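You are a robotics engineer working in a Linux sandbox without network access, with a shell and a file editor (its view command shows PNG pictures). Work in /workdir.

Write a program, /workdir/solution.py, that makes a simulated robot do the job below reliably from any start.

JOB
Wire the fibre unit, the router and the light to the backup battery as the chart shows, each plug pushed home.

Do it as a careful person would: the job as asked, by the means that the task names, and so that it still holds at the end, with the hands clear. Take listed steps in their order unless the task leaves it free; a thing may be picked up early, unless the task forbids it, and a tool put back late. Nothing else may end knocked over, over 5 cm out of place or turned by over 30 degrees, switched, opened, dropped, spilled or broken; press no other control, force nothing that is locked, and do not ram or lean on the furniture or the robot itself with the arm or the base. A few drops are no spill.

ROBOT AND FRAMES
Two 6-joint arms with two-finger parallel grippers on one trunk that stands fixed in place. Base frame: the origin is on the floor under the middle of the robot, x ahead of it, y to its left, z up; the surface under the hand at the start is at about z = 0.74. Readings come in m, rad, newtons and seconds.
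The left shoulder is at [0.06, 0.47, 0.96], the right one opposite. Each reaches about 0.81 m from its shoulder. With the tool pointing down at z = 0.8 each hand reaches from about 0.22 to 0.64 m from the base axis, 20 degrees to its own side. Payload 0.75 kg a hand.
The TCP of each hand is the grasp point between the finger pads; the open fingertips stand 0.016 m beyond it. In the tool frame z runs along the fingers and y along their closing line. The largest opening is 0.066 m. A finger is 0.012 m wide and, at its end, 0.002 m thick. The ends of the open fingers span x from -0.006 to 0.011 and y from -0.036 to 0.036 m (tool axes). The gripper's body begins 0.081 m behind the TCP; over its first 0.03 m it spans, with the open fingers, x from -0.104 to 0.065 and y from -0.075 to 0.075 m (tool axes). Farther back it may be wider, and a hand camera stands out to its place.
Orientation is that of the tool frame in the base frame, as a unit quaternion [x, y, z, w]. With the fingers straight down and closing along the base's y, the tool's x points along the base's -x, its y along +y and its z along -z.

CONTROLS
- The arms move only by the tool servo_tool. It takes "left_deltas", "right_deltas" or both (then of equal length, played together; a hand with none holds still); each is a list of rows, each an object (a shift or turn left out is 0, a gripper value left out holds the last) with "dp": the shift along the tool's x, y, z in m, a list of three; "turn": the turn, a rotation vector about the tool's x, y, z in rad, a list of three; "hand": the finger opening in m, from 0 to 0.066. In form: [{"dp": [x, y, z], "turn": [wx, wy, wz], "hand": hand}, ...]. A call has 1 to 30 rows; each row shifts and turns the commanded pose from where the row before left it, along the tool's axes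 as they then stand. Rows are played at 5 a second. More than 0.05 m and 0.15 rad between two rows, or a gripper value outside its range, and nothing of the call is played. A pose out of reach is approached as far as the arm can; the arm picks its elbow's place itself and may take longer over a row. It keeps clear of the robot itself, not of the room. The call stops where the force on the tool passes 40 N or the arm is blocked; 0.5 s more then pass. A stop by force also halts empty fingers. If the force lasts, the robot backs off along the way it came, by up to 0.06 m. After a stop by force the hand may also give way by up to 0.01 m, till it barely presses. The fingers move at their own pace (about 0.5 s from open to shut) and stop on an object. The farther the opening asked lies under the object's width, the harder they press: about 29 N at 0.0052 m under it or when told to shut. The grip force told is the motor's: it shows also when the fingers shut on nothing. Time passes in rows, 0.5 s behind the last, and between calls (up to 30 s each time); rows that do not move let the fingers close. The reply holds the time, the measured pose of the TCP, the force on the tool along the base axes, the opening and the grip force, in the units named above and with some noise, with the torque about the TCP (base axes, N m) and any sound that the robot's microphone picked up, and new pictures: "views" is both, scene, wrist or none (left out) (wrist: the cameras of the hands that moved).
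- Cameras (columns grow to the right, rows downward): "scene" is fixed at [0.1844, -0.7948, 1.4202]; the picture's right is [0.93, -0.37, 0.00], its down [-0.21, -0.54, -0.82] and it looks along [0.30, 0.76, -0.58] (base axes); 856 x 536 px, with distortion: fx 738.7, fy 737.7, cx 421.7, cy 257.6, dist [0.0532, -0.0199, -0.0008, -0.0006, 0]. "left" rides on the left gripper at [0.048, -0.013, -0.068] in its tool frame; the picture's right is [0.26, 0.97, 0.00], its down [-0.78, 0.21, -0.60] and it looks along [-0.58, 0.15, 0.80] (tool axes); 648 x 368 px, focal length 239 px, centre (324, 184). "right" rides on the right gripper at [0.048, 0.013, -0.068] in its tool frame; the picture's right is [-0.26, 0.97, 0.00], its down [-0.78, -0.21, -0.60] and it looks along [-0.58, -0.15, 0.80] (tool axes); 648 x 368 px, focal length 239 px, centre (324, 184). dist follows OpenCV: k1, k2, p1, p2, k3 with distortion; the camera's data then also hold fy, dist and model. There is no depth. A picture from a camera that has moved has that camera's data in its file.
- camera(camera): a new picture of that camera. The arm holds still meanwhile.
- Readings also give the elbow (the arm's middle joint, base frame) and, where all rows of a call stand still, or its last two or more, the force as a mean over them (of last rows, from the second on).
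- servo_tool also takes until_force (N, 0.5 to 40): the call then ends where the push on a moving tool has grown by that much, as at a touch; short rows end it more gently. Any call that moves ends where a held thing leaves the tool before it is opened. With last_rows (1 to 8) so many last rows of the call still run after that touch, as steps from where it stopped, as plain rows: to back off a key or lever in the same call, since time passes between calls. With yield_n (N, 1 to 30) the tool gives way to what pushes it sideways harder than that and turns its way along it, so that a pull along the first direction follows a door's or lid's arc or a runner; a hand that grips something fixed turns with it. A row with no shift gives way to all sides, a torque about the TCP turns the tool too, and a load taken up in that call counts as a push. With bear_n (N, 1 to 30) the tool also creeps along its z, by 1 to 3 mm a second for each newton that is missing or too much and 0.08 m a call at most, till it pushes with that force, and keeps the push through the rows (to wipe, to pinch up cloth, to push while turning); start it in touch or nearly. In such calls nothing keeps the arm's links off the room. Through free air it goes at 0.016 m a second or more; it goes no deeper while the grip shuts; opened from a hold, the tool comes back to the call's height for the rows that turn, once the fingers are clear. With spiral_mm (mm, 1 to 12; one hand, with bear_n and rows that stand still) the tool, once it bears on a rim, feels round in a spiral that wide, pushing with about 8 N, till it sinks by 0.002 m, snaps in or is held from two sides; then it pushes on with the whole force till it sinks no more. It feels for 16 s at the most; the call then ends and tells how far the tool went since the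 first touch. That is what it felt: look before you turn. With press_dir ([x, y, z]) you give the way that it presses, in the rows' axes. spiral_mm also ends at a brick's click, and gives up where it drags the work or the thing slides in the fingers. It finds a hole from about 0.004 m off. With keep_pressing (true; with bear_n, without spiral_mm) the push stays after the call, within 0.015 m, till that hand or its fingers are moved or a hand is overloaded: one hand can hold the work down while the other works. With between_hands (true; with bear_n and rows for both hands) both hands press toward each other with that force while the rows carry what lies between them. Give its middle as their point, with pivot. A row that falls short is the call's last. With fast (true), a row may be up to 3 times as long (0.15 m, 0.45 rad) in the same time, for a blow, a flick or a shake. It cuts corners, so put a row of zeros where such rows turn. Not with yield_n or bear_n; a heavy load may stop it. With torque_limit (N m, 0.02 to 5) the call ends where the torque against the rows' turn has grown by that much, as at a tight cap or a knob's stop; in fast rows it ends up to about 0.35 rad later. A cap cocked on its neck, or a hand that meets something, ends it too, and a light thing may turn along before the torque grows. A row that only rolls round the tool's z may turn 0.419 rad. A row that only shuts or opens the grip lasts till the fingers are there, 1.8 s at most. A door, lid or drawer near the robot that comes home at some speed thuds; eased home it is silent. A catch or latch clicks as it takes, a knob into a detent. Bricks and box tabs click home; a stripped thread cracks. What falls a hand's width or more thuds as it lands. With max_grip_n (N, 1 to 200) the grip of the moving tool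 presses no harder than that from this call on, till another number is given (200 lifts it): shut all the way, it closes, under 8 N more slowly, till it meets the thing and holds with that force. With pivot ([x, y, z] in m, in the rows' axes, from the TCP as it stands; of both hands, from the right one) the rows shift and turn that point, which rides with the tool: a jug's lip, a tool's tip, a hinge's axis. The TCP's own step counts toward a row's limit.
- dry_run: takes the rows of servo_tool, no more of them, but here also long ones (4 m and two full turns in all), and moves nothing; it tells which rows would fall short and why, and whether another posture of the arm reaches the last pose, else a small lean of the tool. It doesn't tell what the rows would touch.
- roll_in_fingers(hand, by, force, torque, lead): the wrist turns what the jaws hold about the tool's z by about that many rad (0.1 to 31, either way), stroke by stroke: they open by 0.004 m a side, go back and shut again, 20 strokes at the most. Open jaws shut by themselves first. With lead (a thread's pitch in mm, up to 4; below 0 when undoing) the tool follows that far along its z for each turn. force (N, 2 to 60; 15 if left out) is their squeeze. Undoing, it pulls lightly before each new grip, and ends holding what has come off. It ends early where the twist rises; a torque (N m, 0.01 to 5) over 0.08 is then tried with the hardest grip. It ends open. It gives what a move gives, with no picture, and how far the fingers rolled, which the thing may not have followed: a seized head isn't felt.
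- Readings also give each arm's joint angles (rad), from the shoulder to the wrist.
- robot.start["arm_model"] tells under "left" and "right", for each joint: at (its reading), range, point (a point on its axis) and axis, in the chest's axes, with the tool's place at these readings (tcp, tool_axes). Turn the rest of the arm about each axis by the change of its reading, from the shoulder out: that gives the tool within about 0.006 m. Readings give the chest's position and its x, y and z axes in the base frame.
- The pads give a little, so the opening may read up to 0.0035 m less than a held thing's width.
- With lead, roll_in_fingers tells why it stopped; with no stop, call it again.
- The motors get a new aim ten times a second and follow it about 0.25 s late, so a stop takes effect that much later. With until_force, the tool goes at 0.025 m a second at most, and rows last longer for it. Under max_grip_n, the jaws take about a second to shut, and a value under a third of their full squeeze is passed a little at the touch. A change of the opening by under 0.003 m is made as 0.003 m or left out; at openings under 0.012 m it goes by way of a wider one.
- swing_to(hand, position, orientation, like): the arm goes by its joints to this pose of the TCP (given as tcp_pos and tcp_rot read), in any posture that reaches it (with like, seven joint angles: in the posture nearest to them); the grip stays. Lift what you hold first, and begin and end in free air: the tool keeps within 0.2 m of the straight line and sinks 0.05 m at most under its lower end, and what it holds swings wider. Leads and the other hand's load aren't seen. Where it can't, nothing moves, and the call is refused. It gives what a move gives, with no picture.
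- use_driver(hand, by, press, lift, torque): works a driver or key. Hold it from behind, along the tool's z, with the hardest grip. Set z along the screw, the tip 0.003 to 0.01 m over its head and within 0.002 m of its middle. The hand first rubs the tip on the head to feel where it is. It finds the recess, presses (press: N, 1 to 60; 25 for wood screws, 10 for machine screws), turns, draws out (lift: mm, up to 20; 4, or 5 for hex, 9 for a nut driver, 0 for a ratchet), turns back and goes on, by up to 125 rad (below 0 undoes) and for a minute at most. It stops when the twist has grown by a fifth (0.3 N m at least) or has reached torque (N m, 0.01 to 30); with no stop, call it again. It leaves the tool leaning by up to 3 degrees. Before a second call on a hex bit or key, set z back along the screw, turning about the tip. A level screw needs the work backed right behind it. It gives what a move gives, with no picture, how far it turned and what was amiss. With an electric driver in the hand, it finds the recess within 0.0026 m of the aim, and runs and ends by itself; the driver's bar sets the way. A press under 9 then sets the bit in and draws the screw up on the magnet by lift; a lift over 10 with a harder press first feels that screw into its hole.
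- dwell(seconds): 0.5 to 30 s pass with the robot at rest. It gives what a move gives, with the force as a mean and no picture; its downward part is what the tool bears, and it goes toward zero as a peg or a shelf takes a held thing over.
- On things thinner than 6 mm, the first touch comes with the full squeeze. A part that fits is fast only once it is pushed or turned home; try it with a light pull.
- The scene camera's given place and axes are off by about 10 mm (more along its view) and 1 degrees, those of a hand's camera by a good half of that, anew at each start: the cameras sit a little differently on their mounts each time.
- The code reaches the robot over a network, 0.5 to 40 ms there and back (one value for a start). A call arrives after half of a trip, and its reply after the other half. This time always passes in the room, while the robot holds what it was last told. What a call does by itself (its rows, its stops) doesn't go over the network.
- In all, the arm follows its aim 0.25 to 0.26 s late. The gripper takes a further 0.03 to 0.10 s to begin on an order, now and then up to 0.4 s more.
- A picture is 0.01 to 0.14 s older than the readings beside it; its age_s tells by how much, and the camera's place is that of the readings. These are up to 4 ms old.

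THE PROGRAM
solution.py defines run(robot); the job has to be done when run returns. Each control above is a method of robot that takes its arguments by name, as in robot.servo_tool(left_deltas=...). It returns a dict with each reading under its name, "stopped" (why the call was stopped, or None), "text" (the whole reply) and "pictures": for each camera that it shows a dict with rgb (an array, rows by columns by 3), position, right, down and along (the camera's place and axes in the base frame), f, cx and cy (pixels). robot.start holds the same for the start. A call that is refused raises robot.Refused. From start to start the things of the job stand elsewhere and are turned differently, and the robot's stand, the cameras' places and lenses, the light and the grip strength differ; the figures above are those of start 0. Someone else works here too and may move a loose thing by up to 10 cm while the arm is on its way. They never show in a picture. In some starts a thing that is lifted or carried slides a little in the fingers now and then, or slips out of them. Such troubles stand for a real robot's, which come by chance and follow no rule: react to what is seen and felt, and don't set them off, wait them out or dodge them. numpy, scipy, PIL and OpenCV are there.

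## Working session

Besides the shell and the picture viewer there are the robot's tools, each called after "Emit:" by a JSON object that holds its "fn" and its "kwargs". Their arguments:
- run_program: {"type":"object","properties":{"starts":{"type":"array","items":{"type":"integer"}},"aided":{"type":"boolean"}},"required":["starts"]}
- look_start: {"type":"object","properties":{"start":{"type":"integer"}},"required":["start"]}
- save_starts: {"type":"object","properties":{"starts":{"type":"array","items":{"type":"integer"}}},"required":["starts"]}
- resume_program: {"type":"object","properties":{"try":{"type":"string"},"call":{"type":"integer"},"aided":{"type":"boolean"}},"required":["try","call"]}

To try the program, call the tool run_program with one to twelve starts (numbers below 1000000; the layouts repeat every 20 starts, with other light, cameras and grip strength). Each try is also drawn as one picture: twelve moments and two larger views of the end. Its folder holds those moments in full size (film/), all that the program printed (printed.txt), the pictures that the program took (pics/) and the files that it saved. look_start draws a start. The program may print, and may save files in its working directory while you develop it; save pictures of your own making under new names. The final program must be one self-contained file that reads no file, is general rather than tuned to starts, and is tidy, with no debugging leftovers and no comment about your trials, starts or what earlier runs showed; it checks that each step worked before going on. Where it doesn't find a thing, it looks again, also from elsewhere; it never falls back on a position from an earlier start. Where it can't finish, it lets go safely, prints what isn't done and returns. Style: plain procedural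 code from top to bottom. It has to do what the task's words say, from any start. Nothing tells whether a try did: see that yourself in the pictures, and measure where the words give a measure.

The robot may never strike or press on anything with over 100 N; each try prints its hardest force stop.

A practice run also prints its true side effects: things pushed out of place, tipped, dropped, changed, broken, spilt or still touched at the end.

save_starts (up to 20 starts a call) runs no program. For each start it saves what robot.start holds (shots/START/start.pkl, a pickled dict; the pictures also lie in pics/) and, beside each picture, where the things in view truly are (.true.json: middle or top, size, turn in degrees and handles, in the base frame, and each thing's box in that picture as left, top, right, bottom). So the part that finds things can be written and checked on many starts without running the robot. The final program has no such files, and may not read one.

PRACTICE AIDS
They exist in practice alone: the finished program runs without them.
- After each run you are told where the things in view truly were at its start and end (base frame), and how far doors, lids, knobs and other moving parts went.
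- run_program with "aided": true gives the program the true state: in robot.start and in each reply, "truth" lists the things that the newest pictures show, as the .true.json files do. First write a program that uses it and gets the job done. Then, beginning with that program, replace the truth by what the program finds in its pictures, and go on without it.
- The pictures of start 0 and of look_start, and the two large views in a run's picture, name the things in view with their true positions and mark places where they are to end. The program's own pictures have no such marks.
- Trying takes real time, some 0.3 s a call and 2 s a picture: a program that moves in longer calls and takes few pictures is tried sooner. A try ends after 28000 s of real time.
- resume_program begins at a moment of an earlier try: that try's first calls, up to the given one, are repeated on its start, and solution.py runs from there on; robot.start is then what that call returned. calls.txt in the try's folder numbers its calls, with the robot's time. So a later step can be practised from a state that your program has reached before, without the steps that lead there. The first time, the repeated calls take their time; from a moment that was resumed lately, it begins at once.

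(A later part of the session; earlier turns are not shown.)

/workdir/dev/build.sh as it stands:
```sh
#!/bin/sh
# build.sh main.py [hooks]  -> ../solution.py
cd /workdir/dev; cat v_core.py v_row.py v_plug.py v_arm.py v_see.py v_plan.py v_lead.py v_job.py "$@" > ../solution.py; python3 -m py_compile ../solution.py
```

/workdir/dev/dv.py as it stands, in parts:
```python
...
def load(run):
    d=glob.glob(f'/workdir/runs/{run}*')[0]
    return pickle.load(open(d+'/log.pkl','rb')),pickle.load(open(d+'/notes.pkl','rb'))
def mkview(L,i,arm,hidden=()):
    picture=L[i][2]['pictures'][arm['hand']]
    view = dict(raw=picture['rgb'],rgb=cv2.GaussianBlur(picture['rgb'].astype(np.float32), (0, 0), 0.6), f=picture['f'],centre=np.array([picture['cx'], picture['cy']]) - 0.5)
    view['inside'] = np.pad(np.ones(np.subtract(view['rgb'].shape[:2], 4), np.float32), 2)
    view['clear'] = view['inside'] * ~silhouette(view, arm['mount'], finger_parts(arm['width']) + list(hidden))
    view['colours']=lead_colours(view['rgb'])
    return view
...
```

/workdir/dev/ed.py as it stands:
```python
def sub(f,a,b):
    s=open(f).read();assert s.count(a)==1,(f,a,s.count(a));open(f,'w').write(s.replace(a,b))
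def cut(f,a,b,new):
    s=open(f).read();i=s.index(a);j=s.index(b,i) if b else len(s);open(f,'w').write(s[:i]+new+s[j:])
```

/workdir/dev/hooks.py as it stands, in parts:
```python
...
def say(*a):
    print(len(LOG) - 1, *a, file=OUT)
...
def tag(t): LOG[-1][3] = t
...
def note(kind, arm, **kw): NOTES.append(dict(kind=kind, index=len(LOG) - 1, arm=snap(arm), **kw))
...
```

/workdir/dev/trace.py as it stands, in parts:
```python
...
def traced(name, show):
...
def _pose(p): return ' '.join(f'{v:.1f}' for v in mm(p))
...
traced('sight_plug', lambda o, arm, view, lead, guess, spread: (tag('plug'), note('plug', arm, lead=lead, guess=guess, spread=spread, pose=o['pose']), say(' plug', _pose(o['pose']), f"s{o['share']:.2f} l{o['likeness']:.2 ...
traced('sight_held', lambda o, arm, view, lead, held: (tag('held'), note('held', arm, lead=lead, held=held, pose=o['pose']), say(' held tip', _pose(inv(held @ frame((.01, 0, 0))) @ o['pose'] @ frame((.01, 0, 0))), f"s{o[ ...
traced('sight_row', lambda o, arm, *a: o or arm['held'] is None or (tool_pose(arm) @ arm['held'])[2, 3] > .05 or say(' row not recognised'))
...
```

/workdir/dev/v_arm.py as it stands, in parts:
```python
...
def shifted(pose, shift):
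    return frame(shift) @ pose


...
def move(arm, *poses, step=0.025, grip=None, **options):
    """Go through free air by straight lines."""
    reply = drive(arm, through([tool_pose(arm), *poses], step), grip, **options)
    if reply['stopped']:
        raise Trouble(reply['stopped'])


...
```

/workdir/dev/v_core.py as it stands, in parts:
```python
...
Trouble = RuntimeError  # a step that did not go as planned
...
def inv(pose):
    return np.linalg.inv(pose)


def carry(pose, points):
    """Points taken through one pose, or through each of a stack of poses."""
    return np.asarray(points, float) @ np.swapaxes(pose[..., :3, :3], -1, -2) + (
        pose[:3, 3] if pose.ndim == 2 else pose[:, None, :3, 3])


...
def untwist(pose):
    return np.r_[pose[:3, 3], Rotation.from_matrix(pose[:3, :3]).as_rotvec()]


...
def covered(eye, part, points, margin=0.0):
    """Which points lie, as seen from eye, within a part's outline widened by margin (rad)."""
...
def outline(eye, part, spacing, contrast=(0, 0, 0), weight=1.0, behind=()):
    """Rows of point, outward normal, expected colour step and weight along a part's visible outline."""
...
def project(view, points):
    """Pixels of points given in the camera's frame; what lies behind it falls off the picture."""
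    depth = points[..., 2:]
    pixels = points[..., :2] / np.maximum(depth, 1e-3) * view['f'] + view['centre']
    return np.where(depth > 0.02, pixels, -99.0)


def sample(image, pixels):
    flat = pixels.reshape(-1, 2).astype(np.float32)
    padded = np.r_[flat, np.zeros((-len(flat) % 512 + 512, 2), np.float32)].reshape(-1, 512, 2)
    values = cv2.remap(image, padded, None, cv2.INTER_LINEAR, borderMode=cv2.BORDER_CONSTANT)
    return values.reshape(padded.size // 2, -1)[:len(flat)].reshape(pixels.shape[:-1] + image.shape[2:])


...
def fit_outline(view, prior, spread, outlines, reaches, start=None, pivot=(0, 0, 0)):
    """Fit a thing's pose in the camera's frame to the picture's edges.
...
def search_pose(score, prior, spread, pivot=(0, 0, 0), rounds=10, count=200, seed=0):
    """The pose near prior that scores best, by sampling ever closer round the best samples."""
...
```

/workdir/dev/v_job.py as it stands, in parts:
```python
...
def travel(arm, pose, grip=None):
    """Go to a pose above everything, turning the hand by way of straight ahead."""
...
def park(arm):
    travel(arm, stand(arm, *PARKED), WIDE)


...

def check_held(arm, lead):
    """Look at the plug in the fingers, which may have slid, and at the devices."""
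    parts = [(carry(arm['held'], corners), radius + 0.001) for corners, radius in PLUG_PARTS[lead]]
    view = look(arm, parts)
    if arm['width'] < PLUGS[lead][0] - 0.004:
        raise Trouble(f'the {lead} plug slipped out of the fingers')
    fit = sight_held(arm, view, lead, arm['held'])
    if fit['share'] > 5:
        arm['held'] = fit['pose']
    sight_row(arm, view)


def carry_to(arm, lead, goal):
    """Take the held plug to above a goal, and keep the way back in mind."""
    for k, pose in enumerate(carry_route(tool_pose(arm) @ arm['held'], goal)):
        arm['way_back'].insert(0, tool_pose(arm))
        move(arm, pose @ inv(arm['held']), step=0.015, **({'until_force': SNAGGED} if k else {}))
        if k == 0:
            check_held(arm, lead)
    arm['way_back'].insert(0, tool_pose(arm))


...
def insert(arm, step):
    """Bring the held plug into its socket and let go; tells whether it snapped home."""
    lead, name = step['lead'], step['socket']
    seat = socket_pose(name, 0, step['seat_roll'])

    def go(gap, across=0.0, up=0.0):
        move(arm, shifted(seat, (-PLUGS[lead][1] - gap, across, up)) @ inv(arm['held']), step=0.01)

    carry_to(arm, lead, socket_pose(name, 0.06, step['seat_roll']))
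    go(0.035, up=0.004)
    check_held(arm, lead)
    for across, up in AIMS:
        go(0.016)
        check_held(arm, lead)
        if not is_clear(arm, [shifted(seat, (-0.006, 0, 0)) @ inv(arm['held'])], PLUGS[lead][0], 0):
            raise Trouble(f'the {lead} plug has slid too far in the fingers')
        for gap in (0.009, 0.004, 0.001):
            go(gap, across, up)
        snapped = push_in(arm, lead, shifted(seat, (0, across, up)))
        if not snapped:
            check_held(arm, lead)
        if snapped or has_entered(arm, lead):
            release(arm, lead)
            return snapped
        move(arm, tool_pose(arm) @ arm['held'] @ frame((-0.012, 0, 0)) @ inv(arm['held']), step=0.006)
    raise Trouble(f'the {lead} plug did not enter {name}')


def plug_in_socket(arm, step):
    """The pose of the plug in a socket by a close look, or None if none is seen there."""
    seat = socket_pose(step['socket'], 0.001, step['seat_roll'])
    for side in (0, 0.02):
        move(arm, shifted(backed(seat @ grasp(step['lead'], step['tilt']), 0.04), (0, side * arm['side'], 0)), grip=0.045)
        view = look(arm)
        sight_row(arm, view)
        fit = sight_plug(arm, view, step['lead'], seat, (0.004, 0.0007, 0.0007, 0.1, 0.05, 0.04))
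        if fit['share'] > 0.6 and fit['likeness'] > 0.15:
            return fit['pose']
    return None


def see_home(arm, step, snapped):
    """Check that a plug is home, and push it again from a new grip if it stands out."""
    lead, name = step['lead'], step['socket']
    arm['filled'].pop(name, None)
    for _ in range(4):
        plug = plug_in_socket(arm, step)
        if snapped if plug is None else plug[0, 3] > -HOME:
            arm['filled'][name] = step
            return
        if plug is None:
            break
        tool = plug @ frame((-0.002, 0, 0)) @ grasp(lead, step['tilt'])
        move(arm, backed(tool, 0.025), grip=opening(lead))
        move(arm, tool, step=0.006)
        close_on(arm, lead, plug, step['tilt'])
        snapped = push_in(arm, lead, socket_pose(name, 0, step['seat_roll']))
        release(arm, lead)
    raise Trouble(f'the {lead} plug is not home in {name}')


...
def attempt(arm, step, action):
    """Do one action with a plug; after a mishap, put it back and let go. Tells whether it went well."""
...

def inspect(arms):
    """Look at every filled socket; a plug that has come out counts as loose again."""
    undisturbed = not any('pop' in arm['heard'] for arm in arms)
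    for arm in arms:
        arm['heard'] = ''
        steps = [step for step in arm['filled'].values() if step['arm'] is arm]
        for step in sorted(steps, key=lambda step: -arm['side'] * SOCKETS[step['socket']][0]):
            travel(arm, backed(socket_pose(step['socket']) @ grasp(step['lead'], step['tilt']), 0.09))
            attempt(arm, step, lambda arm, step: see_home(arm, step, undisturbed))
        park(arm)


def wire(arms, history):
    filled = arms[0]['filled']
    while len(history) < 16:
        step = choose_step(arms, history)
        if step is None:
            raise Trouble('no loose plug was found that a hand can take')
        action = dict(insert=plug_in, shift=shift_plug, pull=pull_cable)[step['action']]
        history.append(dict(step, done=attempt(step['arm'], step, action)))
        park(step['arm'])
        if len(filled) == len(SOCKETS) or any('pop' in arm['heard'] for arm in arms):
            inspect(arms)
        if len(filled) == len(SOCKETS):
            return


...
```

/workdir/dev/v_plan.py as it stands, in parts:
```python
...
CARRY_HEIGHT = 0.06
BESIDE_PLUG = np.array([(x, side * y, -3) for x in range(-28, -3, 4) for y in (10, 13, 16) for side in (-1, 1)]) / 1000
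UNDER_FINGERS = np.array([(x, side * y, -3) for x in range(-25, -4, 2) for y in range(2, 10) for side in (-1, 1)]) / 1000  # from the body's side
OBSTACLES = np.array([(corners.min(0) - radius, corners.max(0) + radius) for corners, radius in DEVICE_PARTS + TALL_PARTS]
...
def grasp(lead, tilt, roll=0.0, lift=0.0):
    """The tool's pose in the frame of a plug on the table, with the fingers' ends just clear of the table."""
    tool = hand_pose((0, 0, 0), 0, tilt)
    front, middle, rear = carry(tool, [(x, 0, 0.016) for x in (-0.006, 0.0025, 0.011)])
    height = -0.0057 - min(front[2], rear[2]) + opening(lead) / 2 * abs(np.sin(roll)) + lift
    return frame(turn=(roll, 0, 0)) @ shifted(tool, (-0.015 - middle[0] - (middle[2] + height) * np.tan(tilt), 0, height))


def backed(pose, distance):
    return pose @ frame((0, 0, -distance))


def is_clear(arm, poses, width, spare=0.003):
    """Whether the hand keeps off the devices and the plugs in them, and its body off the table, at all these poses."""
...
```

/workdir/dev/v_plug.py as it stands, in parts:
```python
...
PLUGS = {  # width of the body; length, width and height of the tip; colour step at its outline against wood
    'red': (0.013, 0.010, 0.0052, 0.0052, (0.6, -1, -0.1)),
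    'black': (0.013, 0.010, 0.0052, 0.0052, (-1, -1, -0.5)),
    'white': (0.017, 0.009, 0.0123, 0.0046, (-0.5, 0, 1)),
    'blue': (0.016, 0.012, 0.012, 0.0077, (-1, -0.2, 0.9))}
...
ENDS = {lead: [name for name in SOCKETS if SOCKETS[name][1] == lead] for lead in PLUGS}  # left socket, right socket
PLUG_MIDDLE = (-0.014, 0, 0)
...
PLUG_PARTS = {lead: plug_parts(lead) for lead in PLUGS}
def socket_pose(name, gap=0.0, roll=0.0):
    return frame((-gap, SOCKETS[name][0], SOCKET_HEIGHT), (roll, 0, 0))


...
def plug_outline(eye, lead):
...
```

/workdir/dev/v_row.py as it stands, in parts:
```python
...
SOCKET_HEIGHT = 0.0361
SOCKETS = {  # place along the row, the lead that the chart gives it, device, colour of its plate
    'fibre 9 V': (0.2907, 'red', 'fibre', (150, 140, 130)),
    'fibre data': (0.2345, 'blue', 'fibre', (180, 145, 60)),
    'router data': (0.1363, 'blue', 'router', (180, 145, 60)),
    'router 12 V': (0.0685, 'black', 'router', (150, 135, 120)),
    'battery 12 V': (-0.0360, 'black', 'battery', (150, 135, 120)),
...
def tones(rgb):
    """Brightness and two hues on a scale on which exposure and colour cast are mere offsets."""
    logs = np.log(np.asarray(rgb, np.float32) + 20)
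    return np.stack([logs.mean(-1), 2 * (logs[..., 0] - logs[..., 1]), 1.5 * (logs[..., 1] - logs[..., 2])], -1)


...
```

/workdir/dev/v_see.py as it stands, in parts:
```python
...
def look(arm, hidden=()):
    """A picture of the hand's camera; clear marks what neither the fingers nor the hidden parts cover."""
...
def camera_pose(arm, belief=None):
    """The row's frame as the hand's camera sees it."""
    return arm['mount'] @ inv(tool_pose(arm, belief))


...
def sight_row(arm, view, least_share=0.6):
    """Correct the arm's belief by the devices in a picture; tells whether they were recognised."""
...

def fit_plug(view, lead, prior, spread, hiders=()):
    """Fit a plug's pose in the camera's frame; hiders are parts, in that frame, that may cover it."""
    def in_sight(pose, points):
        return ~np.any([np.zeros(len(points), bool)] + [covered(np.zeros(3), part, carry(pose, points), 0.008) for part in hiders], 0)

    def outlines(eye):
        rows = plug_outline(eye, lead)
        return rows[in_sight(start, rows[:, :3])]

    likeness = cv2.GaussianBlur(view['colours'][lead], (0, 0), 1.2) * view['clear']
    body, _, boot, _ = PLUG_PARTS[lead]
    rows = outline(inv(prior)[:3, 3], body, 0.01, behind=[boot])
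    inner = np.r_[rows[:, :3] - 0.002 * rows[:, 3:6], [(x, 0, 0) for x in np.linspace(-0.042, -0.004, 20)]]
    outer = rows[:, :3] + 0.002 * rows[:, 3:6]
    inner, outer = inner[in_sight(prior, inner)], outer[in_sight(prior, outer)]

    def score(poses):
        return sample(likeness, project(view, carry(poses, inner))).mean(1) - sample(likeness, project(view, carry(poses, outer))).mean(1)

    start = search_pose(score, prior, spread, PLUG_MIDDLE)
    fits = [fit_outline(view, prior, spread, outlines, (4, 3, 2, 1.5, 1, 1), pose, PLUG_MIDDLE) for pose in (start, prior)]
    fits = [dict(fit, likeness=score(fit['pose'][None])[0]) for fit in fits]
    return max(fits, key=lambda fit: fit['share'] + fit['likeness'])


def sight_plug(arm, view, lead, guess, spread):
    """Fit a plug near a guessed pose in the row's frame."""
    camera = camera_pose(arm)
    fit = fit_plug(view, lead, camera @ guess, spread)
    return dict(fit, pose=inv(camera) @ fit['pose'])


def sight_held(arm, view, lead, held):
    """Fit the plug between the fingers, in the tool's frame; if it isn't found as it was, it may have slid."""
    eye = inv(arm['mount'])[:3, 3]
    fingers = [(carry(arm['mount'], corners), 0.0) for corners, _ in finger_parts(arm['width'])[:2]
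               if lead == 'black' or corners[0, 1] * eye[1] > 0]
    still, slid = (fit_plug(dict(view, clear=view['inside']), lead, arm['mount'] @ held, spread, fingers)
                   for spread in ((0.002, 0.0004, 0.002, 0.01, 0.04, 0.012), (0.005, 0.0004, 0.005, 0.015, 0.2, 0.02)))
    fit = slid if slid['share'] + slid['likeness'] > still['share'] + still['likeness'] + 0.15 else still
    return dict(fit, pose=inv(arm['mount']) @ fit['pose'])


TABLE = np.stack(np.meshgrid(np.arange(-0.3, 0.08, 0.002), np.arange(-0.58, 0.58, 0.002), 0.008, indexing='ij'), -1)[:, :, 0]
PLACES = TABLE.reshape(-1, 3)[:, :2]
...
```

```bash
cd /workdir/dev && cat > seat2.py <<'E'
exec(open("dv.py").read())
import os
T=[];R=[]
for d in sorted(glob.glob('/workdir/runs/012_*')):
    run=os.path.basename(d);L,N=load(run)
    for n in N:
        if n['kind']=='plug' and n['guess'][2,3]>.025:
            arm=n['arm'];own=min(SOCKETS,key=lambda s:abs(SOCKETS[s][0]-n['guess'][1,3]))
            for name in ENDS['black']:
                if abs(SOCKETS[name][0]-n['guess'][1,3])>.075:continue
                view=mkview(L,n['index'],arm);cam=camera_pose(arm);there=name==own or name in arm['filled']
                roll=arm['filled'][name]['seat_roll'] if name in arm['filled'] else (untwist(n['guess'])[3] if name==own else 0)
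                fits=[fit_outline(view,cam@socket_pose(name,g,roll),(0.004,0.0007,0.0007,0.1,0.05,0.04),lambda e:plug_outline(e,'black'),(3,2,1.5,1,1),None,PLUG_MIDDLE) for g in(0,.004)]
                eye=inv(cam)[:3,3]
                pts=np.array([(0,SOCKETS[name][0]+y,SOCKET_HEIGHT+z) for y in np.linspace(-.011,.011,23) for z in np.linspace(-.008,.008,17)])
                parts=[(carry(socket_pose(name,0.002,roll),c),r) for c,r in PLUG_PARTS['black'][:1]]
                hole=np.linalg.norm(pts[:,1:]-(SOCKETS[name][0],SOCKET_HEIGHT),axis=1)<.0045
                px=project(view,carry(cam,pts));ok=sample(view['clear'],px)>.99
                cov=covered(eye,parts[0],pts,-.01)&~hole&ok;fre=~covered(eye,parts[0],pts,.02)&ok&~hole
                br=sample(tones(view['rgb'])[...,0],px);col=sample(view['colours']['black'],px)
                R.append((there,name==own,name[0],run[-2:],n['index'],[round(f['share'],2) for f in fits],[round((inv(cam)@f['pose'])[0,3]*1e3,1) for f in fits],round(float(np.median(br[fre])-np.median(br[cov])),2) if cov.any() and fre.any() else None,round(float(col[cov].mean()),2) if cov.any() else None))
for r in sorted(R,key=lambda r:r[:3]):
    if r[1] or not r[0]:print(*r)
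E
python3 seat2.py
```

```text
False False b 32 290 [np.float64(0.22), np.float64(0.24)] [np.float64(-2.9), np.float64(-3.0)] -0.05 0.02
False False b 35 412 [np.float64(0.1), np.float64(0.23)] [np.float64(1.7), np.float64(-4.9)] -0.09 0.03
False False b 36 226 [np.float64(0.1), np.float64(0.21)] [np.float64(-4.1), np.float64(-4.1)] -0.03 0.02
False False b 38 222 [np.float64(0.22), np.float64(0.22)] [np.float64(1.0), np.float64(-3.7)] -0.08 0.03
False False r 30 394 [np.float64(0.17), np.float64(0.16)] [np.float64(0.1), np.float64(-4.1)] 0.0 0.01
False False r 32 388 [np.float64(0.19), np.float64(0.21)] [np.float64(0.4), np.float64(-4.5)] 0.01 0.01
False False r 33 391 [np.float64(0.16), np.float64(0.27)] [np.float64(-1.9), np.float64(-4.2)] 0.01 0.01
False False r 35 77 [np.float64(0.28), np.float64(0.22)] [np.float64(-2.5), np.float64(-3.1)] -0.03 0.01
False False r 36 329 [np.float64(0.26), np.float64(0.21)] [np.float64(-2.9), np.float64(-4.0)] 0.01 0.03
False False r 37 382 [np.float64(0.21), np.float64(0.18)] [np.float64(-0.6), np.float64(-4.7)] 0.02 0.01
False False r 39 226 [np.float64(0.29), np.float64(0.29)] [np.float64(-3.5), np.float64(-5.0)] 0.0 0.01
True True b 30 78 [np.float64(0.92), np.float64(0.92)] [np.float64(0.1), np.float64(0.0)] 0.59 0.97
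True True b 30 80 [np.float64(0.95), np.float64(0.95)] [np.float64(0.2), np.float64(0.1)] 0.52 0.96
True True b 30 473 [np.float64(0.97), np.float64(0.97)] [np.float64(-0.1), np.float64(-0.2)] 0.55 0.97
True True b 30 475 [np.float64(0.89), np.float64(0.92)] [np.float64(-0.1), np.float64(-0.2)] 0.5 0.96
True True b 31 330 [np.float64(0.79), np.float64(0.79)] [np.float64(1.2), np.float64(1.1)] 0.17 0.72
True True b 31 332 [np.float64(0.72), np.float64(0.69)] [np.float64(0.8), np.float64(0.6)] 0.17 0.65
True True b 31 671 [np.float64(0.85), np.float64(0.85)] [np.float64(0.1), np.float64(-0.1)] 0.21 0.69
True True b 32 439 [np.float64(0.88), np.float64(0.88)] [np.float64(-0.5), np.float64(-0.6)] 0.58 0.91
True True b 33 178 [np.float64(0.73), np.float64(0.74)] [np.float64(0.5), np.float64(0.4)] 0.39 0.87
True True b 33 180 [np.float64(0.66), np.float64(0.69)] [np.float64(0.3), np.float64(0.2)] 0.35 0.85
True True b 33 507 [np.float64(0.79), np.float64(0.86)] [np.float64(-0.2), np.float64(-0.9)] 0.28 0.85
True True b 33 509 [np.float64(0.91), np.float64(0.91)] [np.float64(-0.6), np.float64(-0.8)] 0.3 0.75
True True b 34 253 [np.float64(0.97), np.float64(0.97)] [np.float64(0.3), np.float64(0.2)] 0.51 0.96
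True True b 34 482 [np.float64(0.86), np.float64(0.86)] [np.float64(0.2), np.float64(-0.0)] 0.57 0.98
True True b 34 484 [np.float64(0.97), np.float64(0.96)] [np.float64(-0.0), np.float64(-0.1)] 0.53 0.96
True True b 35 461 [np.float64(0.9), np.float64(0.86)] [np.float64(0.4), np.float64(0.3)] 0.38 0.86
True True b 35 463 [np.float64(0.82), np.float64(0.82)] [np.float64(0.3), np.float64(0.2)] 0.42 0.83
True True b 35 486 [np.float64(0.8), np.float64(0.8)] [np.float64(0.5), np.float64(0.4)] 0.38 0.86
True True b 35 488 [np.float64(0.91), np.float64(0.9)] [np.float64(0.4), np.float64(0.3)] 0.37 0.86
True True b 36 433 [np.float64(0.9), np.float64(0.9)] [np.float64(0.1), np.float64(-0.0)] 0.43 0.91
True True b 36 435 [np.float64(0.97), np.float64(0.97)] [np.float64(-0.2), np.float64(-0.3)] 0.51 0.91
True True b 36 458 [np.float64(0.85), np.float64(0.85)] [np.float64(0.1), np.float64(-0.1)] 0.41 0.91
True True b 36 460 [np.float64(0.99), np.float64(0.99)] [np.float64(0.1), np.float64(-0.4)] 0.53 0.94
True True b 37 177 [np.float64(0.96), np.float64(0.96)] [np.float64(0.1), np.float64(0.0)] 0.61 0.96
True True b 37 463 [np.float64(0.95), np.float64(0.95)] [np.float64(-0.3), np.float64(-0.4)] 0.38 0.85
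True True b 38 324 [np.float64(0.84), np.float64(0.84)] [np.float64(0.4), np.float64(0.3)] 0.58 0.96
True True b 39 278 [np.float64(0.96), np.float64(0.96)] [np.float64(0.4), np.float64(0.3)] 0.62 0.97
True True r 30 443 [np.float64(0.83), np.float64(0.8)] [np.float64(0.1), np.float64(-0.0)] 0.21 0.61
True True r 30 445 [np.float64(0.81), np.float64(0.81)] [np.float64(0.5), np.float64(0.3)] 0.01 0.46
True True r 30 458 [np.float64(0.84), np.float64(0.84)] [np.float64(0.4), np.float64(0.3)] 0.25 0.64
True True r 30 460 [np.float64(0.95), np.float64(0.89)] [np.float64(0.5), np.float64(0.3)] -0.02 0.47
True True r 31 228 [np.float64(0.77), np.float64(0.79)] [np.float64(0.2), np.float64(0.2)] 0.42 0.75
True True r 31 230 [np.float64(0.75), np.float64(0.78)] [np.float64(0.1), np.float64(0.1)] 0.2 0.68
True True r 31 656 [np.float64(0.82), np.float64(0.82)] [np.float64(-0.8), np.float64(-0.8)] 0.46 0.77
True True r 31 658 [np.float64(0.83), np.float64(0.83)] [np.float64(-0.5), np.float64(-0.5)] 0.17 0.73
True True r 33 477 [np.float64(0.86), np.float64(0.88)] [np.float64(0.4), np.float64(0.2)] 0.21 0.58
True True r 33 479 [np.float64(0.83), np.float64(0.82)] [np.float64(-0.0), np.float64(-0.2)] -0.01 0.46
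True True r 33 492 [np.float64(0.83), np.float64(0.87)] [np.float64(0.4), np.float64(0.2)] 0.22 0.55
True True r 33 494 [np.float64(0.88), np.float64(0.88)] [np.float64(0.2), np.float64(-0.0)] -0.05 0.49
True True r 34 402 [np.float64(0.93), np.float64(0.93)] [np.float64(0.3), np.float64(0.1)] 0.22 0.56
True True r 34 404 [np.float64(0.85), np.float64(0.85)] [np.float64(0.2), np.float64(0.0)] 0.01 0.51
True True r 34 467 [np.float64(0.87), np.float64(0.86)] [np.float64(-0.1), np.float64(-0.2)] 0.19 0.57
True True r 34 469 [np.float64(0.96), np.float64(0.96)] [np.float64(0.7), np.float64(0.6)] -0.06 0.43
True True r 35 310 [np.float64(0.77), np.float64(0.77)] [np.float64(0.5), np.float64(0.4)] 0.19 0.65
True True r 35 312 [np.float64(0.72), np.float64(0.73)] [np.float64(-0.1), np.float64(-0.2)] 0.21 0.54
True True r 35 491 [np.float64(0.66), np.float64(0.64)] [np.float64(-0.1), np.float64(-0.2)] 0.2 0.62
True True r 35 493 [np.float64(0.69), np.float64(0.66)] [np.float64(-0.3), np.float64(-0.4)] 0.18 0.46
True True r 36 382 [np.float64(0.85), np.float64(0.85)] [np.float64(1.8), np.float64(1.6)] 0.14 0.61
True True r 36 384 [np.float64(0.81), np.float64(0.81)] [np.float64(0.8), np.float64(0.2)] 0.09 0.45
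True True r 36 463 [np.float64(0.79), np.float64(0.8)] [np.float64(0.8), np.float64(0.3)] 0.07 0.49
True True r 36 465 [np.float64(0.84), np.float64(0.78)] [np.float64(0.4), np.float64(-0.0)] 0.04 0.36
True True r 37 433 [np.float64(0.85), np.float64(0.81)] [np.float64(0.4), np.float64(0.3)] 0.33 0.68
True True r 37 435 [np.float64(0.69), np.float64(0.69)] [np.float64(0.3), np.float64(0.2)] 0.14 0.57
True True r 37 448 [np.float64(0.83), np.float64(0.84)] [np.float64(0.3), np.float64(0.2)] 0.35 0.69
True True r 37 450 [np.float64(0.71), np.float64(0.72)] [np.float64(1.0), np.float64(0.8)] 0.02 0.59
True True r 38 271 [np.float64(0.71), np.float64(0.75)] [np.float64(0.4), np.float64(0.3)] 0.44 0.75
True True r 38 273 [np.float64(0.68), np.float64(0.71)] [np.float64(0.3), np.float64(0.3)] 0.26 0.83
```

```bash
cd /workdir && grep -h " push " runs/01[12]_*/out.txt | awk '{print $3,$4}' | sort | uniq -c; grep " push .* False" runs/012_*/out.txt | cut -c10-230; grep -h " push .* True" runs/012_*/out.txt | sed -E 's/.* push (\w+) True.* ([0-9]+):(-?[0-9.]+)\*.* max ([0-9]+).*/\1 \2 \3 \4/' | sort | awk '{a[$1]=a[$1]" "$2"/"$3"/"$4} END{for(k in a)print k,a[k]}'
```

```text
      4 black False
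     23 black True
      2 blue False
     26 blue True
      4 red False
     26 red True
      3 white False
     24 white True
start30/out.txt:124  push white False 0:-9.0 4:-7.8 4:-7.4 8:-7.1 12:-7.1 14:-6.9 16:-6.9 16:-6.4 0:-6.6 max 37 yz [(0.3, 0.1), (0.3, -0.6), (0.4, -1.6)]
start32/out.txt:118  push blue False 0:-12.7 0:-12.7 4:-12.5 8:-12.3 12:-12.1 16:-12.0 0:-12.4 max 33 yz [(0.7, -0.1), (0.4, -0.7), (0.3, -1.1)]
start32/out.txt:133  push blue False 0:-12.4 4:-10.2 4:-10.1 8:-10.0 12:-9.7 14:-9.3 14:-9.1 0:-9.4 max 35 yz [(-0.2, -2.1), (-0.6, -1.2), (-0.3, -1.0)]
start33/out.txt:272  push red False 0:-10.9 0:-10.0 4:-8.3 4:-8.3 6:-8.4 10:-8.0 14:-8.0 14:-7.9 0:-8.2 max 36 yz [(-0.6, 2.0), (1.8, 2.1), (2.2, 0.3)]
red  12/-0.1/29 12/-0.3/25 12/0.0/22 12/0.2/28 12/0.4/23 12/0.8/35 12/1.1/24 16/-0.1/29 16/-1.0/28 16/-1.1/25 16/-1.3/25 16/0.1/26 16/0.1/29 16/0.2/32 16/0.7/30 18/-0.3/34 18/0.7/38 8/-0.1/26 8/-2.1/20 8/0.3/40
white  12/-0.8/23 12/-1.0/25 12/-1.4/27 12/-1.9/23 12/-2.8/36 12/-2.9/26 12/0.0/23 12/0.2/26 12/0.3/26 12/1.0/27 14/-0.2/32 14/-0.5/35 16/-0.1/28 16/-0.7/28 16/1.1/25 16/1.1/29 18/0.2/32 20/-1.0/34 8/-0.9/24 8/0.3/30
black  10/1.1/35 12/-1.4/25 12/0.0/30 12/0.4/28 12/2.0/34 14/-0.8/37 14/1.2/36 16/0.0/25 16/0.5/34 16/0.6/32 18/-0.2/36 18/-0.7/34 18/0.3/33 20/-0.9/30 20/1.0/34 4/2.0/34 8/-1.2/25 8/0.5/32
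blue  12/-0.3/25 12/-0.4/23 12/-0.4/25 12/-0.4/25 12/-1.1/23 12/-1.8/22 12/-3.0/25 12/0.9/28 14/-0.7/30 16/-0.1/28 16/-1.0/28 16/-1.4/26 16/1.6/26 20/-0.0/34 20/3.9/36 22/0.9/35 8/-0.1/31 8/-0.7/22 8/-1.5/26
```

```bash
cd /workdir/dev && cat ed.py && cp -r /workdir/dev /workdir/tmp/dev_bak_013 2>/dev/null; cat > e1.py <<'E'
from ed import *
cut('v_see.py','def sight_held(','TABLE = np.stack','''def sight_seated(arm, view, name, roll):
    """Fit a plug that stands in a socket, home or not."""
    camera, lead = camera_pose(arm), SOCKETS[name][1]
    fit = max((fit_outline(view, camera @ socket_pose(name, gap, roll), (0.004, 0.0007, 0.0007, 0.1, 0.05, 0.04),
                           lambda eye: plug_outline(eye, lead), (3, 2, 1.5, 1, 1), None, PLUG_MIDDLE)
               for gap in (0, 0.0035, 0.007)), key=lambda fit: fit['share'])
    return dict(fit, pose=inv(camera) @ fit['pose'])


''')
cut('v_see.py','def fit_plug(','def sight_plug(','''def fit_plug(view, lead, prior, spread):
    """Fit a plug's pose in the camera's frame, first by its colour and then by its edges."""
    likeness = cv2.GaussianBlur(view['colours'][lead], (0, 0), 1.2) * view['clear']
    body, _, boot, _ = PLUG_PARTS[lead]
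    rows = outline(inv(prior)[:3, 3], body, 0.01, behind=[boot])
    inner = np.r_[rows[:, :3] - 0.002 * rows[:, 3:6], [(x, 0, 0) for x in np.linspace(-0.042, -0.004, 20)]]
    outer = rows[:, :3] + 0.002 * rows[:, 3:6]

    def score(poses):
        return sample(likeness, project(view, carry(poses, inner))).mean(1) - sample(likeness, project(view, carry(poses, outer))).mean(1)

    fits = [fit_outline(view, prior, spread, lambda eye: plug_outline(eye, lead), (4, 3, 2, 1.5, 1, 1), start, PLUG_MIDDLE)
            for start in (search_pose(score, prior, spread, PLUG_MIDDLE), prior)]
    fits = [dict(fit, likeness=score(fit['pose'][None])[0]) for fit in fits]
    return max(fits, key=lambda fit: fit['share'] + fit['likeness'])


''')
cut('v_job.py','def check_held(','def carry_to(','''def check_held(arm, lead):
    """Make sure that the plug is still in the fingers, and look at the devices past it."""
    view = look(arm, [(carry(arm['held'], corners), radius + 0.001) for corners, radius in PLUG_PARTS[lead]])
    if arm['width'] < PLUGS[lead][0] - 0.004:
        raise Trouble(f'the {lead} plug slipped out of the fingers')
    sight_row(arm, view)


''')
cut('v_job.py','def plug_in_socket(','def see_home(','''def before_socket(step, distance):
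    return backed(socket_pose(step['socket'], 0, step['seat_roll']) @ grasp(step['lead'], step['tilt']), distance)


def plug_in_socket(arm, step):
    """The pose of the plug in a socket by a close look, or None if none is seen there."""
    for side in (0, 0.02):
        move(arm, shifted(before_socket(step, 0.04), (0, side * arm['side'], 0)), grip=0.045)
        view = look(arm)
        sight_row(arm, view)
        fit = sight_seated(arm, view, step['socket'], step['seat_roll'])
        if fit['share'] > 0.55:
            return fit['pose']
    return None


''')
sub('v_job.py','''        if not is_clear(arm, [shifted(seat, (-0.006, 0, 0)) @ inv(arm['held'])], PLUGS[lead][0], 0):
            raise Trouble(f'the {lead} plug has slid too far in the fingers')
''','')
cut('v_job.py','def inspect(','def wire(','''def look_over(arm, step):
    travel(arm, before_socket(step, 0.08))
    see_home(arm, step, False)


def inspect(arms):
    """Look at every filled socket; a plug that has come out counts as loose again."""
    for arm in arms:
        arm['heard'] = ''
        steps = [step for step in arm['filled'].values() if step['arm'] is arm]
        for step in sorted(steps, key=lambda step: -arm['side'] * SOCKETS[step['socket']][0]):
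            attempt(arm, step, look_over)
        park(arm)


''')
sub('v_plan.py','''BESIDE_PLUG = np.array([(x, side * y, -3) for x in range(-28, -3, 4) for y in (10, 13, 16) for side in (-1, 1)]) / 1000
''','')
sub('trace.py',[l for l in open('trace.py') if l.startswith("traced('sight_held'")][0],"""traced('check_held', lambda o, arm, lead: (tag('held'), note('held', arm, lead=lead, held=arm['held'])))
traced('sight_seated', lambda o, arm, view, name, roll: (tag('seat'), say(' seat', name, _pose(o['pose']), f"s{o['share']:.2f}")))
""")
E
python3 e1.py && ./build.sh hooks.py trace.py && cat sum.py && sed -n '/^def see_home/,/^def plug_in(/p' v_job.py
```

```text
def sub(f,a,b):
    s=open(f).read();assert s.count(a)==1,(f,a,s.count(a));open(f,'w').write(s.replace(a,b))
def cut(f,a,b,new):
    s=open(f).read();i=s.index(a);j=s.index(b,i) if b else len(s);open(f,'w').write(s[:i]+new+s[j:])
import sys,glob,re
for d in sorted(glob.glob(f'/workdir/runs/{sys.argv[1]}*')):
    o=[]
    for l in open(d+'/out.txt'):
        i=l.split()[0] if l.split() else ''
        if ' STEP ' in l:
            m=re.search(r"\('(\w+)'.*'socket': '([^']+)'",l);o.append(f"| {i} {m[1][0].upper()} {m[2].replace(' ','')}{' PULL' if 'pull' in l else ' SHIFT' if 'spot' in l else ''}" if m else f'| {i} NONE')
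        elif ' push ' in l:o.append(('ok' if ' True ' in l else 'MISS')+re.search(r'max (\d+)',l)[1])
        elif 'TROUBLE' in l:o.append(f'[{i} '+l.split('TROUBLE')[1].strip()[:70]+']')
        elif "'pop'" in l or 'thud' in l:o.append(f'<{i} {l.split("heard")[1][2:20].strip()}>')
        elif 'Error' in l or ' real ' in l:o.append(l.strip()[:100])
    print(d.split('/')[-1],*o)
def see_home(arm, step, snapped):
    """Check that a plug is home, and push it again from a new grip if it stands out."""
    lead, name = step['lead'], step['socket']
    arm['filled'].pop(name, None)
    for _ in range(4):
        plug = plug_in_socket(arm, step)
        if snapped if plug is None else plug[0, 3] > -HOME:
            arm['filled'][name] = step
            return
        if plug is None:
            break
        tool = plug @ frame((-0.002, 0, 0)) @ grasp(lead, step['tilt'])
        move(arm, backed(tool, 0.025), grip=opening(lead))
        move(arm, tool, step=0.006)
        close_on(arm, lead, plug, step['tilt'])
        snapped = push_in(arm, lead, socket_pose(name, 0, step['seat_roll']))
        release(arm, lead)
    raise Trouble(f'the {lead} plug is not home in {name}')


def plug_in(arm, step):
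```

```bash
cd /workdir/dev && cat > e1.py <<'E'
from ed import *
cut('v_job.py','def look_over(','def wire(','''def look_over(arm, step):
    travel(arm, before_socket(step, 0.08))
    see_home(arm, step, not step['doubted'])


def inspect(arms):
    """Look at every filled socket; a plug that has come out counts as loose again."""
    doubted = any('pop' in arm['heard'] for arm in arms)
    for arm in arms:
        arm['heard'] = ''
        steps = [step for step in arm['filled'].values() if step['arm'] is arm]
        for step in sorted(steps, key=lambda step: -arm['side'] * SOCKETS[step['socket']][0]):
            attempt(arm, dict(step, doubted=doubted), look_over)
        park(arm)


''')
sub('v_job.py','len(history) < 16','len(history) < 20')
E
python3 e1.py && ./build.sh hooks.py trace.py
```

```text
(no output)
```

Emit:
{"fn": "run_program", "kwargs": {"starts": [50,51,52,53,54,55,56,57,58,59], "aided": true}}

```text
start 50: the program ran to its end; ended at 785 s after 505 calls; force stops 0; side effects: none; picture: runs/014_start50/film.png
truly, at the start (base frame, m): blue lead middle [0.429, 0.224, 0.743]; blue plug middle [0.396, 0.357, 0.746], turned 14.0 degrees; blue plug middle [0.462, 0.09, 0.746], turned -166.0 degrees; black lead middle [0.361, 0.048, 0.743]; black plug middle [0.353, 0.193, 0.746], turned 3.0 degrees; black plug middle [0.37, -0.098, 0.746], turned -177.0 degrees; red lead middle [0.326, 0.037, 0.742]; red plug middle [0.352, 0.292, 0.746], turned -6.0 degrees; red plug middle [0.3, -0.217, 0.746], turned 174.0 degrees; white lead middle [0.426, -0.205, 0.743]; white plug middle [0.459, -0.063, 0.746], turned -13.0 degrees; white plug middle [0.394, -0.347, 0.746], turned 167.0 degrees
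truly, at the end (base frame, m): blue lead middle [0.417, 0.197, 0.77]; blue plug middle [0.492, 0.247, 0.777], turned -91.0 degrees; blue plug middle [0.492, 0.149, 0.776], turned -91.0 degrees; black lead middle [0.413, 0.026, 0.769]; black plug middle [0.491, 0.081, 0.776], turned -90.0 degrees; black plug middle [0.49, -0.024, 0.777], turned -91.0 degrees; red lead middle [0.405, 0.11, 0.755]; red plug middle [0.49, 0.302, 0.776], turned -88.0 degrees; red plug middle [0.49, -0.08, 0.776], turned -90.0 degrees; white lead middle [0.414, -0.195, 0.766]; white plug middle [0.49, -0.25, 0.776], turned -90.0 degrees
All eight plugs are home.

start 51: the program ran to its end; ended at 764 s after 497 calls; force stops 0; side effects: none; picture: runs/014_start51/film.png
truly, at the start (base frame, m): blue lead middle [0.442, 0.199, 0.743]; blue plug middle [0.445, 0.337, 0.746], turned -1.0 degrees; blue plug middle [0.438, 0.062, 0.746], turned 179.0 degrees; black lead middle [0.47, 0.012, 0.743]; black plug middle [0.465, 0.158, 0.746], turned 2.0 degrees; black plug middle [0.475, -0.134, 0.746], turned -178.0 degrees; red lead middle [0.318, 0.011, 0.742]; red plug middle [0.348, 0.265, 0.746], turned -7.0 degrees; red plug middle [0.287, -0.243, 0.746], turned 173.0 degrees; white lead middle [0.44, -0.152, 0.743]; white plug middle [0.48, -0.012, 0.747], turned -17.0 degrees; white plug middle [0.402, -0.292, 0.746], turned 164.0 degrees
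truly, at the end (base frame, m): blue lead middle [0.417, 0.196, 0.768]; blue plug middle [0.492, 0.247, 0.776], turned -90.0 degrees; blue plug middle [0.492, 0.149, 0.776], turned -90.0 degrees; black lead middle [0.413, 0.022, 0.768]; black plug middle [0.49, 0.081, 0.776], turned -89.0 degrees; black plug middle [0.49, -0.024, 0.776], turned -89.0 degrees; red lead middle [0.405, 0.11, 0.755]; red plug middle [0.491, 0.303, 0.776], turned -89.0 degrees; red plug middle [0.491, -0.08, 0.776], turned -91.0 degrees; white lead middle [0.414, -0.194, 0.766]; white plug middle [0.49, -0.136, 0.777], turned -90.0 degrees
All eight plugs are home.

start 52: the program ran to its end; ended at 775 s after 492 calls; force stops 0; side effects: none; picture: runs/014_start52/film.png
truly, at the start (base frame, m): blue lead middle [0.523, 0.148, 0.743]; blue plug middle [0.517, 0.285, 0.746], turned 3.0 degrees; blue plug middle [0.529, 0.01, 0.746], turned -177.0 degrees; black lead middle [0.459, 0.033, 0.743]; black plug middle [0.415, 0.172, 0.746], turned 18.0 degrees; black plug middle [0.503, -0.106, 0.746], turned -162.0 degrees; red lead middle [0.38, 0.068, 0.742]; red plug middle [0.332, 0.319, 0.746], turned 11.0 degrees; red plug middle [0.429, -0.183, 0.746], turned -169.0 degrees; white lead middle [0.402, -0.243, 0.743]; white plug middle [0.387, -0.098, 0.746], turned 6.0 degrees; white plug middle [0.418, -0.388, 0.746], turned -174.0 degrees
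truly, at the end (base frame, m): blue lead middle [0.467, 0.195, 0.769]; blue plug middle [0.542, 0.247, 0.776], turned -90.0 degrees; blue plug middle [0.542, 0.149, 0.776], turned -91.0 degrees; black lead middle [0.463, 0.024, 0.768]; black plug middle [0.54, 0.081, 0.776], turned -90.0 degrees; black plug middle [0.541, -0.024, 0.776], turned -90.0 degrees; red lead middle [0.455, 0.112, 0.755]; red plug middle [0.541, 0.303, 0.776], turned -89.0 degrees; red plug middle [0.541, -0.08, 0.776], turned -90.0 degrees; white lead middle [0.464, -0.198, 0.768]; white plug middle [0.54, -0.137, 0.776], turned -88.0 degrees; white plug middle [0.54, -0.25, 0.776], turned -89.0 degrees
All eight plugs are home.

start 53: the program ran to its end; ended at 1173 s after 699 calls; force stops 0; side effects: none; picture: runs/014_start53/film.png
truly, at the start (base frame, m): blue lead middle [0.472, 0.161, 0.743]; blue plug middle [0.448, 0.296, 0.746], turned 8.0 degrees; blue plug middle [0.508, 0.028, 0.746], turned -161.0 degrees; black lead middle [0.432, -0.084, 0.743]; black plug middle [0.444, 0.061, 0.746], turned -5.0 degrees; black plug middle [0.421, -0.23, 0.746], turned 175.0 degrees; red lead middle [0.392, 0.165, 0.742]; red plug middle [0.425, 0.419, 0.746], turned -8.0 degrees; red plug middle [0.361, -0.089, 0.746], turned 173.0 degrees; white lead middle [0.458, -0.227, 0.743]; white plug middle [0.489, -0.085, 0.746], turned -12.0 degrees; white plug middle [0.428, -0.37, 0.746], turned 168.0 degrees
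truly, at the end (base frame, m): blue lead middle [0.468, 0.194, 0.769]; blue plug middle [0.542, 0.247, 0.776], turned -90.0 degrees; blue plug middle [0.542, 0.149, 0.776], turned -90.0 degrees; black lead middle [0.463, 0.023, 0.768]; black plug middle [0.541, 0.081, 0.776], turned -90.0 degrees; black plug middle [0.54, -0.024, 0.776], turned -90.0 degrees; red lead middle [0.455, 0.111, 0.755]; red plug middle [0.54, 0.303, 0.776], turned -89.0 degrees; red plug middle [0.54, -0.08, 0.777], turned -91.0 degrees; white lead middle [0.464, -0.196, 0.769]; white plug middle [0.54, -0.136, 0.777], turned -90.0 degrees; white plug middle [0.54, -0.25, 0.776], turned -89.0 degrees
something lies in the way beside the black plug
All eight plugs are home.

start 54: the program ran to its end; ended at 758 s after 492 calls; force stops 0; side effects: none; picture: runs/014_start54/film.png
truly, at the start (base frame, m): blue lead middle [0.414, 0.19, 0.743]; blue plug middle [0.364, 0.318, 0.746], turned 21.0 degrees; blue plug middle [0.464, 0.062, 0.746], turned -159.0 degrees; black lead middle [0.437, 0.0, 0.743]; black plug middle [0.402, 0.142, 0.746], turned 14.0 degrees; black plug middle [0.472, -0.141, 0.746], turned -166.0 degrees; red lead middle [0.307, 0.119, 0.742]; red plug middle [0.311, 0.375, 0.746], turned -1.0 degrees; red plug middle [0.303, -0.137, 0.746], turned 179.0 degrees; white lead middle [0.361, -0.169, 0.743]; white plug middle [0.334, -0.026, 0.746], turned 10.0 degrees; white plug middle [0.387, -0.312, 0.746], turned -170.0 degrees
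truly, at the end (base frame, m): blue lead middle [0.418, 0.195, 0.768]; blue plug middle [0.492, 0.248, 0.776], turned -91.0 degrees; blue plug middle [0.492, 0.149, 0.776], turned -90.0 degrees; black lead middle [0.414, 0.026, 0.768]; black plug middle [0.49, 0.082, 0.776], turned -91.0 degrees; black plug middle [0.491, -0.024, 0.777], turned -90.0 degrees; red lead middle [0.406, 0.113, 0.755]; red plug middle [0.49, 0.304, 0.776], turned -91.0 degrees; red plug middle [0.49, -0.079, 0.776], turned -91.0 degrees; white lead middle [0.414, -0.197, 0.767]; white plug middle [0.49, -0.136, 0.776], turned -90.0 degrees; white plug middle [0.49, -0.25, 0.776], turned -89.0 degrees
All eight plugs are home.

start 55: the program ran to its end; ended at 785 s after 507 calls; force stops 0; side effects: none; picture: runs/014_start55/film.png
truly, at the start (base frame, m): blue lead middle [0.423, 0.18, 0.743]; blue plug middle [0.419, 0.318, 0.746], turned 1.0 degrees; blue plug middle [0.426, 0.043, 0.746], turned -179.0 degrees; black lead middle [0.48, -0.111, 0.743]; black plug middle [0.475, 0.035, 0.746], turned 1.0 degrees; black plug middle [0.476, -0.257, 0.746], turned 174.0 degrees; red lead middle [0.358, -0.033, 0.742]; red plug middle [0.34, 0.222, 0.746], turned 4.0 degrees; red plug middle [0.377, -0.288, 0.746], turned -176.0 degrees; white lead middle [0.422, -0.28, 0.743]; white plug middle [0.453, -0.138, 0.746], turned -10.0 degrees; white plug middle [0.385, -0.42, 0.746], turned 165.0 degrees
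truly, at the end (base frame, m): blue lead middle [0.417, 0.145, 0.768]; blue plug middle [0.492, 0.197, 0.776], turned -90.0 degrees; blue plug middle [0.492, 0.099, 0.776], turned -90.0 degrees; black lead middle [0.413, -0.025, 0.768]; black plug middle [0.49, 0.031, 0.776], turned -90.0 degrees; black plug middle [0.49, -0.074, 0.776], turned -91.0 degrees; red lead middle [0.405, 0.061, 0.754]; red plug middle [0.49, 0.253, 0.775], turned -89.0 degrees; red plug middle [0.491, -0.13, 0.776], turned -90.0 degrees; white lead middle [0.414, -0.246, 0.766]; white plug middle [0.49, -0.186, 0.776], turned -90.0 degrees; white plug middle [0.49, -0.3, 0.776], turned -91.0 degrees
All eight plugs are home.

start 56: the program ran to its end; ended at 710 s after 462 calls; force stops 0; side effects: none; picture: runs/014_start56/film.png
truly, at the start (base frame, m): blue lead middle [0.478, 0.075, 0.743]; blue plug middle [0.488, 0.212, 0.746], turned -4.0 degrees; blue plug middle [0.468, -0.062, 0.746], turned 176.0 degrees; black lead middle [0.357, -0.124, 0.744]; black plug middle [0.3, 0.008, 0.746], turned 14.0 degrees; black plug middle [0.446, -0.237, 0.746], turned -134.0 degrees; red lead middle [0.388, 0.022, 0.742]; red plug middle [0.429, 0.274, 0.746], turned -8.0 degrees; red plug middle [0.354, -0.231, 0.746], turned -178.0 degrees; white lead middle [0.446, -0.193, 0.745]; white plug middle [0.532, -0.077, 0.746], turned -43.0 degrees; white plug middle [0.389, -0.325, 0.747], turned 165.0 degrees
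truly, at the end (base frame, m): blue lead middle [0.468, 0.144, 0.769]; blue plug middle [0.542, 0.197, 0.776], turned -90.0 degrees; blue plug middle [0.542, 0.099, 0.776], turned -90.0 degrees; black lead middle [0.463, -0.024, 0.768]; black plug middle [0.54, 0.031, 0.776], turned -90.0 degrees; black plug middle [0.541, -0.074, 0.776], turned -90.0 degrees; red lead middle [0.454, 0.061, 0.755]; red plug middle [0.54, 0.252, 0.776], turned -89.0 degrees; red plug middle [0.54, -0.129, 0.776], turned -92.0 degrees; white lead middle [0.464, -0.247, 0.768]; white plug middle [0.54, -0.186, 0.776], turned -91.0 degrees; white plug middle [0.54, -0.3, 0.777], turned -90.0 degrees
All eight plugs are home.

start 57: the program ran to its end; ended at 691 s after 462 calls; force stops 0; side effects: none; picture: runs/014_start57/film.png
truly, at the start (base frame, m): blue lead middle [0.437, 0.15, 0.743]; blue plug middle [0.408, 0.284, 0.746], turned 12.0 degrees; blue plug middle [0.466, 0.016, 0.746], turned -168.0 degrees; black lead middle [0.385, 0.006, 0.743]; black plug middle [0.352, 0.148, 0.746], turned 13.0 degrees; black plug middle [0.419, -0.136, 0.746], turned -167.0 degrees; red lead middle [0.301, 0.005, 0.742]; red plug middle [0.299, 0.261, 0.746], turned 1.0 degrees; red plug middle [0.304, -0.251, 0.746], turned -179.0 degrees; white lead middle [0.341, -0.061, 0.743]; white plug middle [0.341, 0.085, 0.746], turned 0.0 degrees; white plug middle [0.341, -0.206, 0.746], turned 180.0 degrees
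truly, at the end (base frame, m): blue lead middle [0.417, 0.144, 0.768]; blue plug middle [0.492, 0.197, 0.776], turned -89.0 degrees; blue plug middle [0.491, 0.099, 0.776], turned -89.0 degrees; black lead middle [0.413, -0.027, 0.768]; black plug middle [0.49, 0.031, 0.776], turned -89.0 degrees; black plug middle [0.49, -0.075, 0.777], turned -88.0 degrees; red lead middle [0.405, 0.06, 0.754]; red plug middle [0.491, 0.253, 0.776], turned -89.0 degrees; red plug middle [0.491, -0.13, 0.776], turned -91.0 degrees; white lead middle [0.414, -0.246, 0.766]; white plug middle [0.49, -0.186, 0.776], turned -91.0 degrees; white plug middle [0.49, -0.3, 0.776], turned -90.0 degrees
All eight plugs are home.

start 58: the program ran to its end; ended at 724 s after 477 calls; force stops 0; side effects: none; picture: runs/014_start58/film.png
truly, at the start (base frame, m): blue lead middle [0.485, 0.106, 0.743]; blue plug middle [0.456, 0.241, 0.746], turned 12.0 degrees; blue plug middle [0.513, -0.028, 0.746], turned -168.0 degrees; black lead middle [0.407, -0.059, 0.743]; black plug middle [0.39, 0.085, 0.746], turned 14.0 degrees; black plug middle [0.413, -0.204, 0.746], turned -177.0 degrees; red lead middle [0.335, 0.067, 0.742]; red plug middle [0.353, 0.323, 0.746], turned -4.0 degrees; red plug middle [0.316, -0.188, 0.746], turned 176.0 degrees; white lead middle [0.454, -0.152, 0.744]; white plug middle [0.365, -0.043, 0.747], turned 54.0 degrees; white plug middle [0.498, -0.288, 0.746], turned -173.0 degrees
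truly, at the end (base frame, m): blue lead middle [0.468, 0.194, 0.768]; blue plug middle [0.542, 0.247, 0.776], turned -89.0 degrees; blue plug middle [0.542, 0.149, 0.776], turned -90.0 degrees; black lead middle [0.463, 0.025, 0.769]; black plug middle [0.54, 0.081, 0.776], turned -90.0 degrees; black plug middle [0.541, -0.024, 0.776], turned -90.0 degrees; red lead middle [0.456, 0.111, 0.755]; red plug middle [0.54, 0.303, 0.776], turned -90.0 degrees; red plug middle [0.54, -0.08, 0.776], turned -91.0 degrees; white lead middle [0.464, -0.196, 0.767]; white plug middle [0.54, -0.136, 0.776], turned -90.0 degrees
All eight plugs are home.

start 59: the program ran to its end; ended at 746 s after 494 calls; force stops 0; side effects: none; picture: runs/014_start59/film.png
truly, at the start (base frame, m): blue lead middle [0.495, 0.102, 0.743]; blue plug middle [0.47, 0.237, 0.746], turned 11.0 degrees; blue plug middle [0.521, -0.034, 0.746], turned -169.0 degrees; black lead middle [0.42, 0.034, 0.743]; black plug middle [0.396, 0.177, 0.746], turned 9.0 degrees; black plug middle [0.443, -0.11, 0.746], turned -171.0 degrees; red lead middle [0.35, 0.027, 0.742]; red plug middle [0.368, 0.282, 0.746], turned -4.0 degrees; red plug middle [0.332, -0.228, 0.746], turned 176.0 degrees; white lead middle [0.424, -0.101, 0.743]; white plug middle [0.388, 0.04, 0.746], turned 14.0 degrees; white plug middle [0.459, -0.242, 0.746], turned -166.0 degrees
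truly, at the end (base frame, m): blue lead middle [0.468, 0.194, 0.769]; blue plug middle [0.542, 0.247, 0.776], turned -90.0 degrees; blue plug middle [0.542, 0.149, 0.776], turned -90.0 degrees; black lead middle [0.463, 0.025, 0.767]; black plug middle [0.54, 0.081, 0.776], turned -90.0 degrees; black plug middle [0.541, -0.024, 0.776], turned -90.0 degrees; red lead middle [0.454, 0.111, 0.755]; red plug middle [0.54, 0.303, 0.776], turned -89.0 degrees; red plug middle [0.541, -0.079, 0.776], turned -91.0 degrees; white lead middle [0.464, -0.196, 0.764]; white plug middle [0.54, -0.136, 0.776], turned -90.0 degrees; white plug middle [0.54, -0.25, 0.775], turned -90.0 degrees
All eight plugs are home.
```

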